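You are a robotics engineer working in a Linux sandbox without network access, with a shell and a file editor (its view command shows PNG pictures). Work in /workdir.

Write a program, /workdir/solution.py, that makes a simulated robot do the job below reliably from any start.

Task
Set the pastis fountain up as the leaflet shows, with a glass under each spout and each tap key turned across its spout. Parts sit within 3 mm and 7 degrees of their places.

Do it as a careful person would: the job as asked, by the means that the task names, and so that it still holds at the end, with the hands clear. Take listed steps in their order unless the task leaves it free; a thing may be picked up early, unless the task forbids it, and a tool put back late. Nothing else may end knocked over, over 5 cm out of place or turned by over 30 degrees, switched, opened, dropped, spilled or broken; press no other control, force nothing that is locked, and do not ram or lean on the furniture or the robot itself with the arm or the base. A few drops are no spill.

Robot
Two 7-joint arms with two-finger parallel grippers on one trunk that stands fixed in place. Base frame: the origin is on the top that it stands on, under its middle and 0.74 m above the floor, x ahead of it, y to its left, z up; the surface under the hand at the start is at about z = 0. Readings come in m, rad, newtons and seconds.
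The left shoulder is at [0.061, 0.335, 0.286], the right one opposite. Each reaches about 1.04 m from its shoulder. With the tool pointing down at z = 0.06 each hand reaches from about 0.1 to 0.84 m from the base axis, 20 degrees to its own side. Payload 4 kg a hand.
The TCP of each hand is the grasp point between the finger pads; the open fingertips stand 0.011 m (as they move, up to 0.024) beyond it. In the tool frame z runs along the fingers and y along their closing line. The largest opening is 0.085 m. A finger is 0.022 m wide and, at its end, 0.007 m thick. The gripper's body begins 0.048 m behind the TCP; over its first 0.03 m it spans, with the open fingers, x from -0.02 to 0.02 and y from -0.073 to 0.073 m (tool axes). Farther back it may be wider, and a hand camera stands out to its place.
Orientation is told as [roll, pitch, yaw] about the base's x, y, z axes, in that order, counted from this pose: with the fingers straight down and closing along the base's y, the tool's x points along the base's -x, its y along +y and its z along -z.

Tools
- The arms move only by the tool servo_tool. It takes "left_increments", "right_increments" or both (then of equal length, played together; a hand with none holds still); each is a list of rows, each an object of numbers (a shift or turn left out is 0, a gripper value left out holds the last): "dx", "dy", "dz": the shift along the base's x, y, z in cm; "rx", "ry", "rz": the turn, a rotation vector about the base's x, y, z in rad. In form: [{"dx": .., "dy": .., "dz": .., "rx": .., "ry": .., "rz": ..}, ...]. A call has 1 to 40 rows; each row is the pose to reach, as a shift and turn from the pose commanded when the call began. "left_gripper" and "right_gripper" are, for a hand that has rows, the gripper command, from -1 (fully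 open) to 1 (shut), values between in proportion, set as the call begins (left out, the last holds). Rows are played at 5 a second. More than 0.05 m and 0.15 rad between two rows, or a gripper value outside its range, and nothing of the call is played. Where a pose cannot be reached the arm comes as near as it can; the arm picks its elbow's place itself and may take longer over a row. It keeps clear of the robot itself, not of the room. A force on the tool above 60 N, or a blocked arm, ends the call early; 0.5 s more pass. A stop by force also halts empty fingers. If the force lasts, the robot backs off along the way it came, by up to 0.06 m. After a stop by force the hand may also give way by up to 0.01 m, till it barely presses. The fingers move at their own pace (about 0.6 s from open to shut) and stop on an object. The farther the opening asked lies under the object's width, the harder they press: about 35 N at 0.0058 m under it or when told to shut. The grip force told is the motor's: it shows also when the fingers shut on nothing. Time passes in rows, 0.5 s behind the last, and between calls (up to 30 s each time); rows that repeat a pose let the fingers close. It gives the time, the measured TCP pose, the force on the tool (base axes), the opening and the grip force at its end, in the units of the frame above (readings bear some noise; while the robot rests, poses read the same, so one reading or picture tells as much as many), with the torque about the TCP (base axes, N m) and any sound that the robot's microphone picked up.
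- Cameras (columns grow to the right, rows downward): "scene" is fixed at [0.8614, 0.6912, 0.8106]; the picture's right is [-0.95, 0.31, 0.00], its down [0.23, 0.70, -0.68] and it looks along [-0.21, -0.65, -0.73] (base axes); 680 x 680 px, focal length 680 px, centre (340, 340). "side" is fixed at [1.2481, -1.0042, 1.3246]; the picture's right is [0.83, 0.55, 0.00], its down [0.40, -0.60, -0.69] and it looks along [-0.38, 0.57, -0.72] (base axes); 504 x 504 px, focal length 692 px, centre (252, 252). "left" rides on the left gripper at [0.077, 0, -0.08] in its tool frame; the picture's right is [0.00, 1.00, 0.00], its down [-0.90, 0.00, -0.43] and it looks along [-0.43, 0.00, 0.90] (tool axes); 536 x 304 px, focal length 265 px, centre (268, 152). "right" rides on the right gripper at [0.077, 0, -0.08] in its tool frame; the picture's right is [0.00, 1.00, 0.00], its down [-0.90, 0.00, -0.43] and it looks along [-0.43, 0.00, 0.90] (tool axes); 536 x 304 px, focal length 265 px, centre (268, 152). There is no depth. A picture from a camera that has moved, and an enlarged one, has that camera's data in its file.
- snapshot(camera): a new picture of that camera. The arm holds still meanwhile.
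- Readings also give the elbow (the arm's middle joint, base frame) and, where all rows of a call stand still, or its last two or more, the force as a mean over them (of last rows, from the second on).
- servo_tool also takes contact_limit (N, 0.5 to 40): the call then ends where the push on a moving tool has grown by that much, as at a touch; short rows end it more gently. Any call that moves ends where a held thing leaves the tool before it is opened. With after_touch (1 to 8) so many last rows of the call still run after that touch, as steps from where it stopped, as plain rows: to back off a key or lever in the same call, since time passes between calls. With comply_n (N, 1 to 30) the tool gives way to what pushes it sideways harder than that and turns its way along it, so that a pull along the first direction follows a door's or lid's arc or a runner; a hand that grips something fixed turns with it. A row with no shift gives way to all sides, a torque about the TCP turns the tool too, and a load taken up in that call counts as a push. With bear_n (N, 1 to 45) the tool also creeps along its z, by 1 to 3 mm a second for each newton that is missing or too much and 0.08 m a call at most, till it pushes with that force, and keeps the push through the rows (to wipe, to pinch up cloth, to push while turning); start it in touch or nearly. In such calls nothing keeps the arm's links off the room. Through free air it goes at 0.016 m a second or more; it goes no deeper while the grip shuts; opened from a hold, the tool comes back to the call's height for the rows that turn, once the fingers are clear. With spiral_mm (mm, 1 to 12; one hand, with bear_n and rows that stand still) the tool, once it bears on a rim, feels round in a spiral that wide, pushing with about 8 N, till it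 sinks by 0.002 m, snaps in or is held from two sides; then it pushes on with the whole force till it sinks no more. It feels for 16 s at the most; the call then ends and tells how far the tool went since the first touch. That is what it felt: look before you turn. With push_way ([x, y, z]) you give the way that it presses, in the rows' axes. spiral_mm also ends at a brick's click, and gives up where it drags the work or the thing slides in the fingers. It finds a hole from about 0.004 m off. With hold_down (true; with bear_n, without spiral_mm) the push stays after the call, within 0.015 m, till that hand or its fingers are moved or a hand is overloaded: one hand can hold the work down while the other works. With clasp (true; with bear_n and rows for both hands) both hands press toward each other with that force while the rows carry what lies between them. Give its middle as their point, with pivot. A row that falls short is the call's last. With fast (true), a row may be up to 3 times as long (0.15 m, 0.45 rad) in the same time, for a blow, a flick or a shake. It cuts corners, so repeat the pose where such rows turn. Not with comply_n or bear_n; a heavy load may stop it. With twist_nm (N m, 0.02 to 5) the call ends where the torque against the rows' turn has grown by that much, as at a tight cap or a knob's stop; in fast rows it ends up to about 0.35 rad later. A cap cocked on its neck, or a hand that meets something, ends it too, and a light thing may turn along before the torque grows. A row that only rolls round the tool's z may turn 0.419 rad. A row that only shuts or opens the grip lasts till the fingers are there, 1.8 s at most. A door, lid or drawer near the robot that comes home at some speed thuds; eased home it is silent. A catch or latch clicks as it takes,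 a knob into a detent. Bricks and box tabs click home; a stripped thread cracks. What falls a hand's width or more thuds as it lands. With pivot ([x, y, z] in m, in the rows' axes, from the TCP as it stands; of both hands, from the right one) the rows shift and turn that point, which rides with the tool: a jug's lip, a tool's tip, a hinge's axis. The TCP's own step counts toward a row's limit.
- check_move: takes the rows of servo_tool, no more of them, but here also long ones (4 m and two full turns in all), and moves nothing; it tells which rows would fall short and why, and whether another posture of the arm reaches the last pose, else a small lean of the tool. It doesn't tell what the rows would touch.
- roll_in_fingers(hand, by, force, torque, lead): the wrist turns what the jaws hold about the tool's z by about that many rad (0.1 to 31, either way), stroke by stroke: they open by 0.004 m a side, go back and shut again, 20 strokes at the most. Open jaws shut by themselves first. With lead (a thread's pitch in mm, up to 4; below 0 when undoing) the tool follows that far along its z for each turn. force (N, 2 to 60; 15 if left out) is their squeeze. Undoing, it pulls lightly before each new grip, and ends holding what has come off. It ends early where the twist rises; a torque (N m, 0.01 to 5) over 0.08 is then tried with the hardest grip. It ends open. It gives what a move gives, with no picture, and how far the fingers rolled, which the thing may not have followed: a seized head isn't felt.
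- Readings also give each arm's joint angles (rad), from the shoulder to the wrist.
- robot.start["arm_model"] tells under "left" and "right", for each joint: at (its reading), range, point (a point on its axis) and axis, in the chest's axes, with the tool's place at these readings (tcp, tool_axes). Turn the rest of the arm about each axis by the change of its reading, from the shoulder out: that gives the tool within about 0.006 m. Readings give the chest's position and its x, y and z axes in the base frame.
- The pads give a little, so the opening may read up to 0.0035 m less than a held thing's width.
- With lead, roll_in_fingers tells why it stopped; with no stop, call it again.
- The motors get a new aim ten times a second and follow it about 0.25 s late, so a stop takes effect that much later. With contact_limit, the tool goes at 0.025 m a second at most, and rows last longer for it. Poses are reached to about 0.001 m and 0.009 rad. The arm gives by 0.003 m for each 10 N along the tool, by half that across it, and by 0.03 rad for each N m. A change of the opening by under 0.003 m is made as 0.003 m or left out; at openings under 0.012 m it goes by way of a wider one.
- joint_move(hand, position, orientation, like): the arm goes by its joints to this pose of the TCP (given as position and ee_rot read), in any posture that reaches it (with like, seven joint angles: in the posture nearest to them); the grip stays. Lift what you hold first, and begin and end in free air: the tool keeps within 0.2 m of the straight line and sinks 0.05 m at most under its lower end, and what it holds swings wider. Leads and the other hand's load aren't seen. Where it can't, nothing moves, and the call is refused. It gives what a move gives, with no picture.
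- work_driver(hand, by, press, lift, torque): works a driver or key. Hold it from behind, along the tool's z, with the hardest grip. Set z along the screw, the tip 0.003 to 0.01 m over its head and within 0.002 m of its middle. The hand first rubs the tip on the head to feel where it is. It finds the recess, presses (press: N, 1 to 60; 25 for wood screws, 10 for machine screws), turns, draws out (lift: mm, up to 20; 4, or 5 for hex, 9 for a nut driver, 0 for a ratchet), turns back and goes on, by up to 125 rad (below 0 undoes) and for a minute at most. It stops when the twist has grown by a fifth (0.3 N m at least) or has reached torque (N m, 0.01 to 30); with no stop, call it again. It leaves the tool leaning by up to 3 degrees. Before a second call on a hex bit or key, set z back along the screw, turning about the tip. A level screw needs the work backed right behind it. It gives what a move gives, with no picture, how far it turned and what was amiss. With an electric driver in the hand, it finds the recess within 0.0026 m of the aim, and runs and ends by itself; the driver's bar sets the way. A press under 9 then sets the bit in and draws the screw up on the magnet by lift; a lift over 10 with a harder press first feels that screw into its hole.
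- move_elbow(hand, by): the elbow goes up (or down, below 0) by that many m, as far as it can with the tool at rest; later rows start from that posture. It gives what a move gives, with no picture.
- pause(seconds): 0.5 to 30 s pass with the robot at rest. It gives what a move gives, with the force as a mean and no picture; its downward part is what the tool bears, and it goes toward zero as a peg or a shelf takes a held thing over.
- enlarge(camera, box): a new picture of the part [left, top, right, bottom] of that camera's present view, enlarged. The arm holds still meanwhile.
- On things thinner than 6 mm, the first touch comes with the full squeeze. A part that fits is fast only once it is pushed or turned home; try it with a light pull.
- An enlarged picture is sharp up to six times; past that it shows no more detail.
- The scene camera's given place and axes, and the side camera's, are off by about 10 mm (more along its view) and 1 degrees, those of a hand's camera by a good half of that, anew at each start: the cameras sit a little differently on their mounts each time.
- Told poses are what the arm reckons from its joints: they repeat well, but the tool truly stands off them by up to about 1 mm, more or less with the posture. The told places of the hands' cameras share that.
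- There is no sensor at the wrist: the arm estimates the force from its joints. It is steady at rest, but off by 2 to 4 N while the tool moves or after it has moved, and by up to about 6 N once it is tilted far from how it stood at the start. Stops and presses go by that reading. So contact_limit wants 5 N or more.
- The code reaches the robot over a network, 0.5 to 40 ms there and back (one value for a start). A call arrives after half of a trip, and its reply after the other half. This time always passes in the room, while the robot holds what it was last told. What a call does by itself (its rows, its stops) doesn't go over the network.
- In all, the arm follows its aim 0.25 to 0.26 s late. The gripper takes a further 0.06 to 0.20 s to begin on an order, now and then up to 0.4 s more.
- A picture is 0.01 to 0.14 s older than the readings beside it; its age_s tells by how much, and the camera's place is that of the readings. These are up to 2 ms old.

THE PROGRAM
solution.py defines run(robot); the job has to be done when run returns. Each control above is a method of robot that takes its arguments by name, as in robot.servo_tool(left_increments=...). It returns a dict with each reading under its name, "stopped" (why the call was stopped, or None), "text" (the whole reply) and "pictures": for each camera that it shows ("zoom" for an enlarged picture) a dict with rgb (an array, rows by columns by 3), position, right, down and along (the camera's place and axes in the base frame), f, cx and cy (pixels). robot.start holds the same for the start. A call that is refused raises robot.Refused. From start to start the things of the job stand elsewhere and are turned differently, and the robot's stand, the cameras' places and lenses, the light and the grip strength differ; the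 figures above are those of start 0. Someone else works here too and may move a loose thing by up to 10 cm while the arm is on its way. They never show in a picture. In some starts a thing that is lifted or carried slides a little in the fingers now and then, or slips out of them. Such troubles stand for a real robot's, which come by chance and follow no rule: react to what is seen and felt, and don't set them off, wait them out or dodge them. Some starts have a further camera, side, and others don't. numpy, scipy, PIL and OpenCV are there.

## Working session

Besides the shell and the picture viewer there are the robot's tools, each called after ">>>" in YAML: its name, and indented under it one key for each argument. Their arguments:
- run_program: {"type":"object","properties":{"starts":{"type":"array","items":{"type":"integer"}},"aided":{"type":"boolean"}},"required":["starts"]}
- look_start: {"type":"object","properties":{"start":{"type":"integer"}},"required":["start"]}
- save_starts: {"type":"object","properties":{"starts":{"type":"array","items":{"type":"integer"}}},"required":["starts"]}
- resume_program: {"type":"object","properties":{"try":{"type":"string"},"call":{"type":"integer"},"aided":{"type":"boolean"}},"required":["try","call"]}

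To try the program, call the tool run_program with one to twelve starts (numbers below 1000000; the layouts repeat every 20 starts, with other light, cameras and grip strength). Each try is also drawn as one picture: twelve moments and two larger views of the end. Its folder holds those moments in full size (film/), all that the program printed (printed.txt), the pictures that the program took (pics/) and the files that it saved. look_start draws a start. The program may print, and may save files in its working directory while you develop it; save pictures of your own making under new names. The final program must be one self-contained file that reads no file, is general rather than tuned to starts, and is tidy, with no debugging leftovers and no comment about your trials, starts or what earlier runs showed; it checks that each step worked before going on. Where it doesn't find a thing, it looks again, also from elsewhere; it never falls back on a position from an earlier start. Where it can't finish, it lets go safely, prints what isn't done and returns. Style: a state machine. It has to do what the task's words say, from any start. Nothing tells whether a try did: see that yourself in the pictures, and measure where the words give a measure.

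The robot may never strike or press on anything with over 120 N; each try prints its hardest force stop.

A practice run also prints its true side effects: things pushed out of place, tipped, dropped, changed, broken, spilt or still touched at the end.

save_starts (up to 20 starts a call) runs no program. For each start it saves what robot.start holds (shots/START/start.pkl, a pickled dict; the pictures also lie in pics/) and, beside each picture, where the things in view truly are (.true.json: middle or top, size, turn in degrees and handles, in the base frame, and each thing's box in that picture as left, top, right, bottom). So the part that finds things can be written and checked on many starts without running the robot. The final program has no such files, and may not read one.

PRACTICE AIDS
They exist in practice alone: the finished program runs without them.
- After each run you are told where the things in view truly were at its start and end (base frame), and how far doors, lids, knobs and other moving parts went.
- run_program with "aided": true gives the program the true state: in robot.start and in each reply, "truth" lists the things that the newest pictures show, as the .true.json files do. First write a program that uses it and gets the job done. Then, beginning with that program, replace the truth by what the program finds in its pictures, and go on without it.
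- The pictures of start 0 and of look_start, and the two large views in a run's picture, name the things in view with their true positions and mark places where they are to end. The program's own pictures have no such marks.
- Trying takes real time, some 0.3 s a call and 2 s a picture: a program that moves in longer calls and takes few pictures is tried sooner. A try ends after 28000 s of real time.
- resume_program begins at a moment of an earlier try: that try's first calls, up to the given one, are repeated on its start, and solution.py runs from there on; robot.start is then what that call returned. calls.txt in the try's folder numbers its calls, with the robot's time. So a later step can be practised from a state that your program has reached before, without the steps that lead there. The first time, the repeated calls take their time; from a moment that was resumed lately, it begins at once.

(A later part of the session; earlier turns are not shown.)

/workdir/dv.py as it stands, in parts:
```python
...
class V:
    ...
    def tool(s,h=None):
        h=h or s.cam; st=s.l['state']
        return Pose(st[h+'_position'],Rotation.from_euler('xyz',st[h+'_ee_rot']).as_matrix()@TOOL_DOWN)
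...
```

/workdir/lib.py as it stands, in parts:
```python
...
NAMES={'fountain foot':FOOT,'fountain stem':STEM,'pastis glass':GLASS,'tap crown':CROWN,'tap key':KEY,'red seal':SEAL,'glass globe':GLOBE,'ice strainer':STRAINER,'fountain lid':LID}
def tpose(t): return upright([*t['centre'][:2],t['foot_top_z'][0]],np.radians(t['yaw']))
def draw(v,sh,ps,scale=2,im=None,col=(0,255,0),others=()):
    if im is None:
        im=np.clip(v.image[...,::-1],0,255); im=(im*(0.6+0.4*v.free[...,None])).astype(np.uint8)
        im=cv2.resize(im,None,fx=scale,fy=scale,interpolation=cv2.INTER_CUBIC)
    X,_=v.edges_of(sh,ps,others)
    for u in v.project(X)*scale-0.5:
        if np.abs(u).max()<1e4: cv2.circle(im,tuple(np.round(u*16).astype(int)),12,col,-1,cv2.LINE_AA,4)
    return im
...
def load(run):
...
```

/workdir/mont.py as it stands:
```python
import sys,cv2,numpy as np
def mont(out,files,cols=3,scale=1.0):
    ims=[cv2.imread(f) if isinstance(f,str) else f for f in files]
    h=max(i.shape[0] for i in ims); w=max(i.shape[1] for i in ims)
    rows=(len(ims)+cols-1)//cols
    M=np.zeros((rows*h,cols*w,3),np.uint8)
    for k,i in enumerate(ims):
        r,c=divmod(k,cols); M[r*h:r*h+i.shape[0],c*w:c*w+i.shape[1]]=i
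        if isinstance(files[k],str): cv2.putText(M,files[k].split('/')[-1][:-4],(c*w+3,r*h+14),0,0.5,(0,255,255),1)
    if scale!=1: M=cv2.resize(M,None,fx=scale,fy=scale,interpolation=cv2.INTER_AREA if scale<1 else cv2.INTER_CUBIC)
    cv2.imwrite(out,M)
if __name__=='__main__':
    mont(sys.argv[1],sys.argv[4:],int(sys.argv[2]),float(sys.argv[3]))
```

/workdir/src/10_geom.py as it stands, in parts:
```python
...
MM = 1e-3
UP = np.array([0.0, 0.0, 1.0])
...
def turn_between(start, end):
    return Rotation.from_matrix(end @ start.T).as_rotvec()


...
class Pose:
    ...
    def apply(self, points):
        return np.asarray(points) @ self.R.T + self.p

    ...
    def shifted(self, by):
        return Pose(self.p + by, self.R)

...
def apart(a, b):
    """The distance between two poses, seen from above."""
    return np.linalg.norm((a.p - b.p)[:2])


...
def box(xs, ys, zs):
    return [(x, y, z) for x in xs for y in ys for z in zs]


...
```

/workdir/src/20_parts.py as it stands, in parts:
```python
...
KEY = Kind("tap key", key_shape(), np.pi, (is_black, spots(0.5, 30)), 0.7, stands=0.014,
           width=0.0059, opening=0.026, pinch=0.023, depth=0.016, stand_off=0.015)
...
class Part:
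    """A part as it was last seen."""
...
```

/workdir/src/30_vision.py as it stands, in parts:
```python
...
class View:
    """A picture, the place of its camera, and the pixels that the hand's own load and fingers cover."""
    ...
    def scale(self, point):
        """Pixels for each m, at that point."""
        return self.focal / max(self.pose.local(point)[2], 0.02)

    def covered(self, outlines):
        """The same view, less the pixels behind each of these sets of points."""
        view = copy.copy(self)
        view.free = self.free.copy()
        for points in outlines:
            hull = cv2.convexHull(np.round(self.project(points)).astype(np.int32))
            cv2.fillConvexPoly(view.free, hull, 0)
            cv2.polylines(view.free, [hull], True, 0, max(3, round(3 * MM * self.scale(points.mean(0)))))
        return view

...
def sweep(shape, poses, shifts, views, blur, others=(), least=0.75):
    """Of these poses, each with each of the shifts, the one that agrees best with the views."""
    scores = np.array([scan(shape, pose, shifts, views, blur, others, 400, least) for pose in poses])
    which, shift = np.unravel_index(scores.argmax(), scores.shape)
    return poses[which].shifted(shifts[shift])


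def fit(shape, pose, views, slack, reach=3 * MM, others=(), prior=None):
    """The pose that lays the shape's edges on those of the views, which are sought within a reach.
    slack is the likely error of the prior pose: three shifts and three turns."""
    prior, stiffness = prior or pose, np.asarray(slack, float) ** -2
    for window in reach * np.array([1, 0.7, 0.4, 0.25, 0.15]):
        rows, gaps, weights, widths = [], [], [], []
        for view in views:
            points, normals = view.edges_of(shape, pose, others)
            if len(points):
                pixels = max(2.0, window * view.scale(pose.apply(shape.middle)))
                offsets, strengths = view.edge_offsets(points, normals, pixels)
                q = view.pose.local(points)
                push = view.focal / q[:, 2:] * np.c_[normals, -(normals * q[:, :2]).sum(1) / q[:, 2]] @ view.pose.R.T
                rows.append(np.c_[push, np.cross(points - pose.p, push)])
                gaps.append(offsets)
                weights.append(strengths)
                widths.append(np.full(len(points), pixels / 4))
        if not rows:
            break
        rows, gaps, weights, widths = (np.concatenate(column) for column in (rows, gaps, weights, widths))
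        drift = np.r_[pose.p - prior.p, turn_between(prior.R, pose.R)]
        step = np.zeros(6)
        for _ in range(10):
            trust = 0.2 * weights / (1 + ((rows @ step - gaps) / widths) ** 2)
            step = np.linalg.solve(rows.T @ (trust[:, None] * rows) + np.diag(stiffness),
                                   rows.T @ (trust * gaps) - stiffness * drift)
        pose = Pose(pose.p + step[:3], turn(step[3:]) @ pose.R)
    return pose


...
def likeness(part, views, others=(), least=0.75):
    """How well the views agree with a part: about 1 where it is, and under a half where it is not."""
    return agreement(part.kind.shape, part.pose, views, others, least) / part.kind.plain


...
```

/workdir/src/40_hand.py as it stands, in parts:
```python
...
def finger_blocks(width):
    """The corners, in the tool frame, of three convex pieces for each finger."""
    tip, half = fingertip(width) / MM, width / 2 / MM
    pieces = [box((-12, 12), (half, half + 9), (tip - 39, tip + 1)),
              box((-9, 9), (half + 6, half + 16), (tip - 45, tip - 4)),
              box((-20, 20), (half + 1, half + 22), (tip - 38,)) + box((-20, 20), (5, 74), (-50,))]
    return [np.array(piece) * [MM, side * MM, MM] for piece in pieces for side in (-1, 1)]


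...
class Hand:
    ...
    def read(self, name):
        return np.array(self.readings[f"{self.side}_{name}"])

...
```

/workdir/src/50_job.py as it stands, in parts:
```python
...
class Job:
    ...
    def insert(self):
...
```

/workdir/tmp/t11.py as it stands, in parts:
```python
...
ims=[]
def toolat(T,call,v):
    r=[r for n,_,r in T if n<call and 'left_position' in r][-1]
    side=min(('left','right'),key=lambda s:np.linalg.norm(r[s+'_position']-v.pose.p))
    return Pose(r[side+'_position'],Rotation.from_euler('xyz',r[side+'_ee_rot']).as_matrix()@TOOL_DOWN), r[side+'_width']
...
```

View /workdir/tmp/a.png

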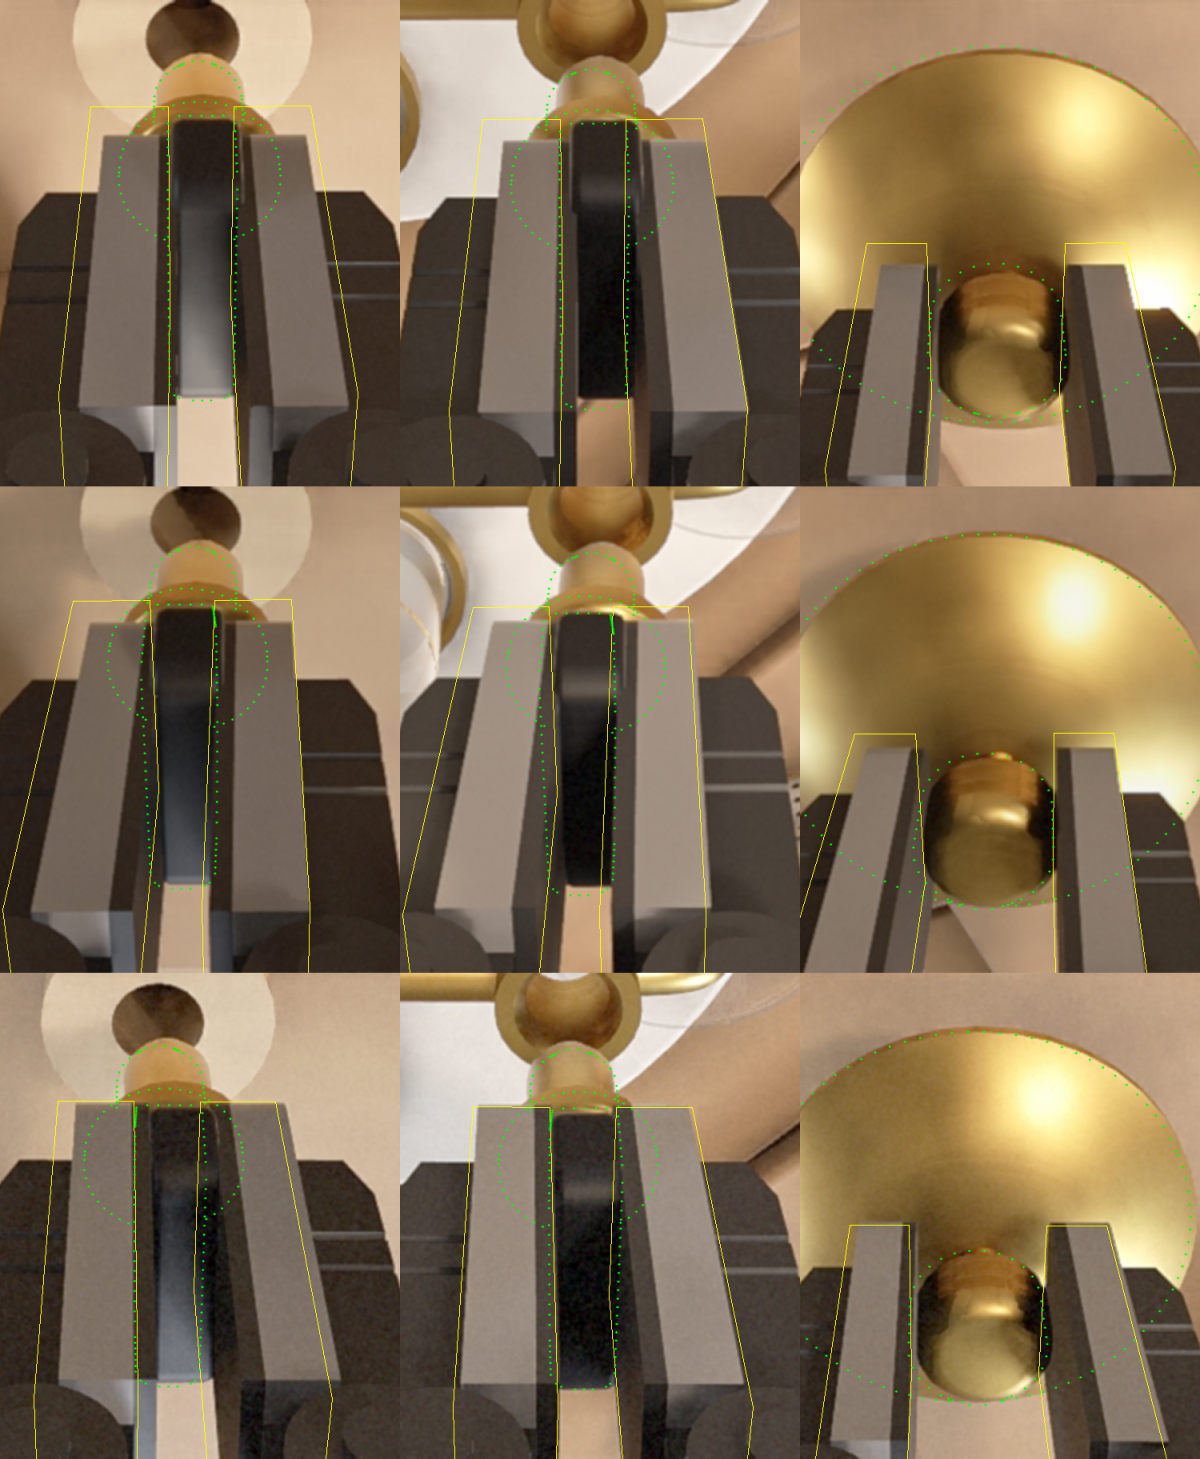

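```bash
cd /workdir && python3 - <<'EOF'
s=open('src/40_hand.py').read()
s=s.replace('''    pieces = [box((-12, 12), (half, half + 9), (tip - 39, tip + 1)),
              box((-9, 9), (half + 6, half + 16), (tip - 45, tip - 4)),
              box((-20, 20), (half + 1, half + 22), (tip - 38,)) + box((-20, 20), (5, 74), (-50,))]''','''    pieces = [box((-11, 11), (half, half + 8), (tip - 39, tip - 0.5)),
              box((-9, 9), (half + 6, half + 16), (tip - 45, tip - 6)),
              box((-20, 20), (half + 1, half + 22), (tip - 38,)) + box((-20, 20), (5, 74), (-50,))]''')
open('src/40_hand.py','w').write(s)
s=open('src/30_vision.py').read()
s=s.replace('''    def covered(self, outlines):
        """The same view, less the pixels behind each of these sets of points."""''','''    def covered(self, outlines, margin=0.5 * MM):
        """The same view, less the pixels behind each of these sets of points."""''')
s=s.replace("max(3, round(3 * MM * self.scale(points.mean(0)))))","max(3, round(2 * margin * self.scale(points.mean(0)))))")
s=s.replace('''def fit(shape, pose, views, slack, reach=3 * MM, others=(), prior=None):
    """The pose that lays the shape's edges on those of the views, which are sought within a reach.
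    slack is the likely error of the prior pose: three shifts and three turns."""
    prior, stiffness = prior or pose, np.asarray(slack, float) ** -2
''','''def fit(shape, pose, views, slack, reach=3 * MM, others=(), axes=np.eye(3)):
    """The pose that lays the shape's edges on those of the views, which are sought within a reach.
    slack is the likely error of the given pose: three shifts along the axes and three turns about them."""
    prior, frame = pose, np.kron(np.eye(2), axes)
    stiffness = frame @ np.diag(np.asarray(slack, float) ** -2) @ frame.T
''')
s=s.replace('''rows.T @ (trust[:, None] * rows) + np.diag(stiffness),
                                   rows.T @ (trust * gaps) - stiffness * drift)''','''rows.T @ (trust[:, None] * rows) + stiffness,
                                   rows.T @ (trust * gaps) - stiffness @ drift)''')
open('src/30_vision.py','w').write(s)
EOF
cat > tmp/t12.py <<'EOF'
import sys; sys.path.insert(0,'/workdir'); sys.path.insert(0,'/workdir/tmp')
from lib import *
from t11 import toolat
import collections
rng=np.random.default_rng(0)
D=collections.defaultdict(list)
def held(kind,pose,tool,view):
    shifts=np.array([(x,0,z) for x in np.arange(-10,10.1,0.5) for z in np.arange(-4,8.1,0.5)])*MM
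    if kind is KEY: shifts=shifts[shifts[:,2]==0]
    pose=sweep(kind.shape,[pose],shifts@tool.R.T,[view],0.5*MM,(),0.3)
    slack=[2*MM,1*MM,(ZS if kind is KEY else 2)*MM,0.02,0.02,0.02 if kind.period else 1e-4]
    return fit(kind.shape,pose,[view],slack,2*MM,(),tool.R)
ZS=float(sys.argv[1])
for run in ['009_start%d'%s for s in (4,6,8,9,12,13,14,15,16)]:
    T=pickle.load(open(f'runs/{run}/trace.pkl','rb'))
    for l in load(run):
        if l['tag']!='load' or (len(sys.argv)>2 and l['kind'] is not KEY): continue
        k=l['kind']; v=l['views'][0]; tool,w=toolat(T,l['call'],v)
        v=View(v.picture,v.mount).covered(tool.apply(b) for b in finger_blocks(w))
        start=l['before'].shifted(tool.R[:,0]*rng.uniform(-6,6)*MM)
        p=held(k,start,tool,v)
        D[k.name].append(np.r_[(p.p-l['before'].p)@tool.R/MM,np.degrees(turn_between(l['before'].R,p.R)@tool.R),likeness(Part(k,p),[v],(),0.3),likeness(Part(k,start.shifted(tool.R[:,0]*0.012)),[v],(),0.3)])
        if np.abs(D[k.name][-1][:3]).max()>2: print(run,l['call'],k.name,D[k.name][-1].round(2))
for k,L in D.items(): L=np.array(L); print(k,len(L),'mean',L.mean(0).round(2),'sd',L.std(0).round(2),'min like',np.sort(L[:,6])[:3].round(2),'off',L[:,7].max().round(2))
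EOF
python3 tmp/t12.py 0.2; python3 tmp/t12.py 2 k
```

```text
009_start4 479 globe [-2.4   0.27  8.25 -0.3   0.03 -0.    0.76  0.19]
009_start8 346 lid [-4.67  0.13 -1.15 -0.34 -0.43 -0.    0.91  0.03]
stem 18 mean [-0.25  0.    0.42 -0.03 -0.04 -0.03  1.16  0.25] sd [0.44 0.25 0.28 0.11 0.19 0.07 0.04 0.12] min like [1.09 1.1  1.12] off 0.48
glass 72 mean [-0.   -0.03 -0.13  0.07 -0.05  0.    1.06  0.16] sd [0.3  0.34 0.29 0.24 0.13 0.   0.06 0.19] min like [0.92 0.94 0.94] off 0.56
crown 19 mean [ 0.13 -0.05  0.1   0.03  0.1   0.06  1.1  -0.01] sd [0.38 0.34 0.21 0.07 0.08 0.1  0.04 0.05] min like [1.02 1.04 1.05] off 0.08
tap key 72 mean [ 0.89  0.13 -0.    0.1   0.35 -0.01  0.94  0.04] sd [0.5  0.54 0.   0.31 0.14 0.17 0.14 0.13] min like [0.52 0.58 0.6 ] off 0.44
seal 18 mean [-0.12 -0.05  0.11 -0.11 -0.01 -0.    0.97  0.05] sd [0.16 0.33 0.33 0.53 0.08 0.   0.05 0.07] min like [0.85 0.91 0.92] off 0.18
globe 18 mean [-0.13  0.08  0.52 -0.01  0.03 -0.    0.92  0.18] sd [0.72 0.27 1.89 0.22 0.11 0.   0.07 0.07] min like [0.76 0.84 0.84] off 0.34
strainer 19 mean [-0.08  0.24  0.26 -0.   -0.02 -0.    1.09  0.18] sd [0.26 0.53 0.25 0.09 0.06 0.   0.02 0.09] min like [1.05 1.06 1.07] off 0.31
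lid 18 mean [-0.09  0.23 -0.4  -0.08 -0.09 -0.    1.06  0.05] sd [1.18 0.6  0.44 0.25 0.46 0.   0.06 0.04] min like [0.91 0.99 1.01] off 0.14
tap key 72 mean [ 1.06  0.13 -0.32  0.09  0.33  0.    0.95  0.05] sd [0.52 0.54 0.27 0.32 0.14 0.18 0.14 0.1 ] min like [0.52 0.57 0.6 ] off 0.31
```

```bash
cd /workdir && cat > tmp/t13.py <<'EOF'
import sys; sys.path.insert(0,'/workdir'); sys.path.insert(0,'/workdir/tmp')
from lib import *
from t11 import toolat
import collections
D=collections.defaultdict(list); ims=[]
for run in ['009_start%d'%s for s in (4,6,8,9,12,13,14,15,16)]:
    T=pickle.load(open(f'runs/{run}/trace.pkl','rb'))
    for l in load(run):
        if l['tag']!='load': continue
        k=l['kind']; v=l['views'][0]; tool,w=toolat(T,l['call'],v)
        v=View(v.picture|{'truth':0},v.mount).covered(tool.apply(b) for b in finger_blocks(w))
        p=fit(k.shape,l['before'],[v],[2*MM,MM,2*MM,0.02,0.02,0.02 if k.period else 1e-4],2*MM,(),tool.R)
        ts=[t for t in l['views'][0].picture['truth'] if NAMES.get(t['name']) is k and apart(tpose(t),p)<0.005]
        if not ts: continue
        c=np.array(ts[0]['centre']); mid=UP*k.shape.height/2
        D[k.name].append(np.r_[(p.apply(mid)-c)@tool.R,(l['before'].apply(mid)-c)@tool.R]/MM)
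        if k is KEY and len(D[k.name])%12==1:
            v.image=255*(v.image/255)**0.6; ims.append(draw(v,k.shape,p,3)[0:850,520:1080])
for k,L in D.items(): L=np.array(L); print(k,len(L),'fit-truth',L.mean(0)[:3].round(2),'before-truth',L.mean(0)[3:].round(2),L.std(0).round(2))
mont('tmp/a.png',ims[:4],4,0.7)
EOF
python3 tmp/t13.py
```

```text
stem 18 fit-truth [ 0.43 -0.   -0.05] before-truth [ 0.45  0.02 -0.07] [0.55 0.62 0.4  0.58 0.61 0.35]
glass 72 fit-truth [0.19 0.23 0.17] before-truth [0.16 0.2  0.28] [0.8  0.61 0.3  0.85 0.55 0.35]
crown 19 fit-truth [0.22 0.06 0.25] before-truth [0.13 0.09 0.16] [0.62 0.6  0.34 0.65 0.67 0.35]
tap key 72 fit-truth [0.43 0.34 0.11] before-truth [-0.44  0.18  0.29] [0.67 0.68 0.6  0.75 0.46 0.48]
seal 18 fit-truth [0.02 0.09 0.59] before-truth [0.13 0.14 0.5 ] [0.67 0.45 0.33 0.67 0.46 0.37]
globe 18 fit-truth [0.41 0.46 0.06] before-truth [0.39 0.32 0.07] [0.75 0.6  0.35 0.83 0.63 0.32]
strainer 19 fit-truth [0.17 0.44 0.57] before-truth [0.21 0.2  0.36] [0.77 0.64 0.33 0.83 0.6  0.38]
lid 18 fit-truth [ 0.6   0.41 -0.42] before-truth [ 0.45  0.22 -0.13] [1.12 0.69 0.49 1.29 0.75 0.49]
```

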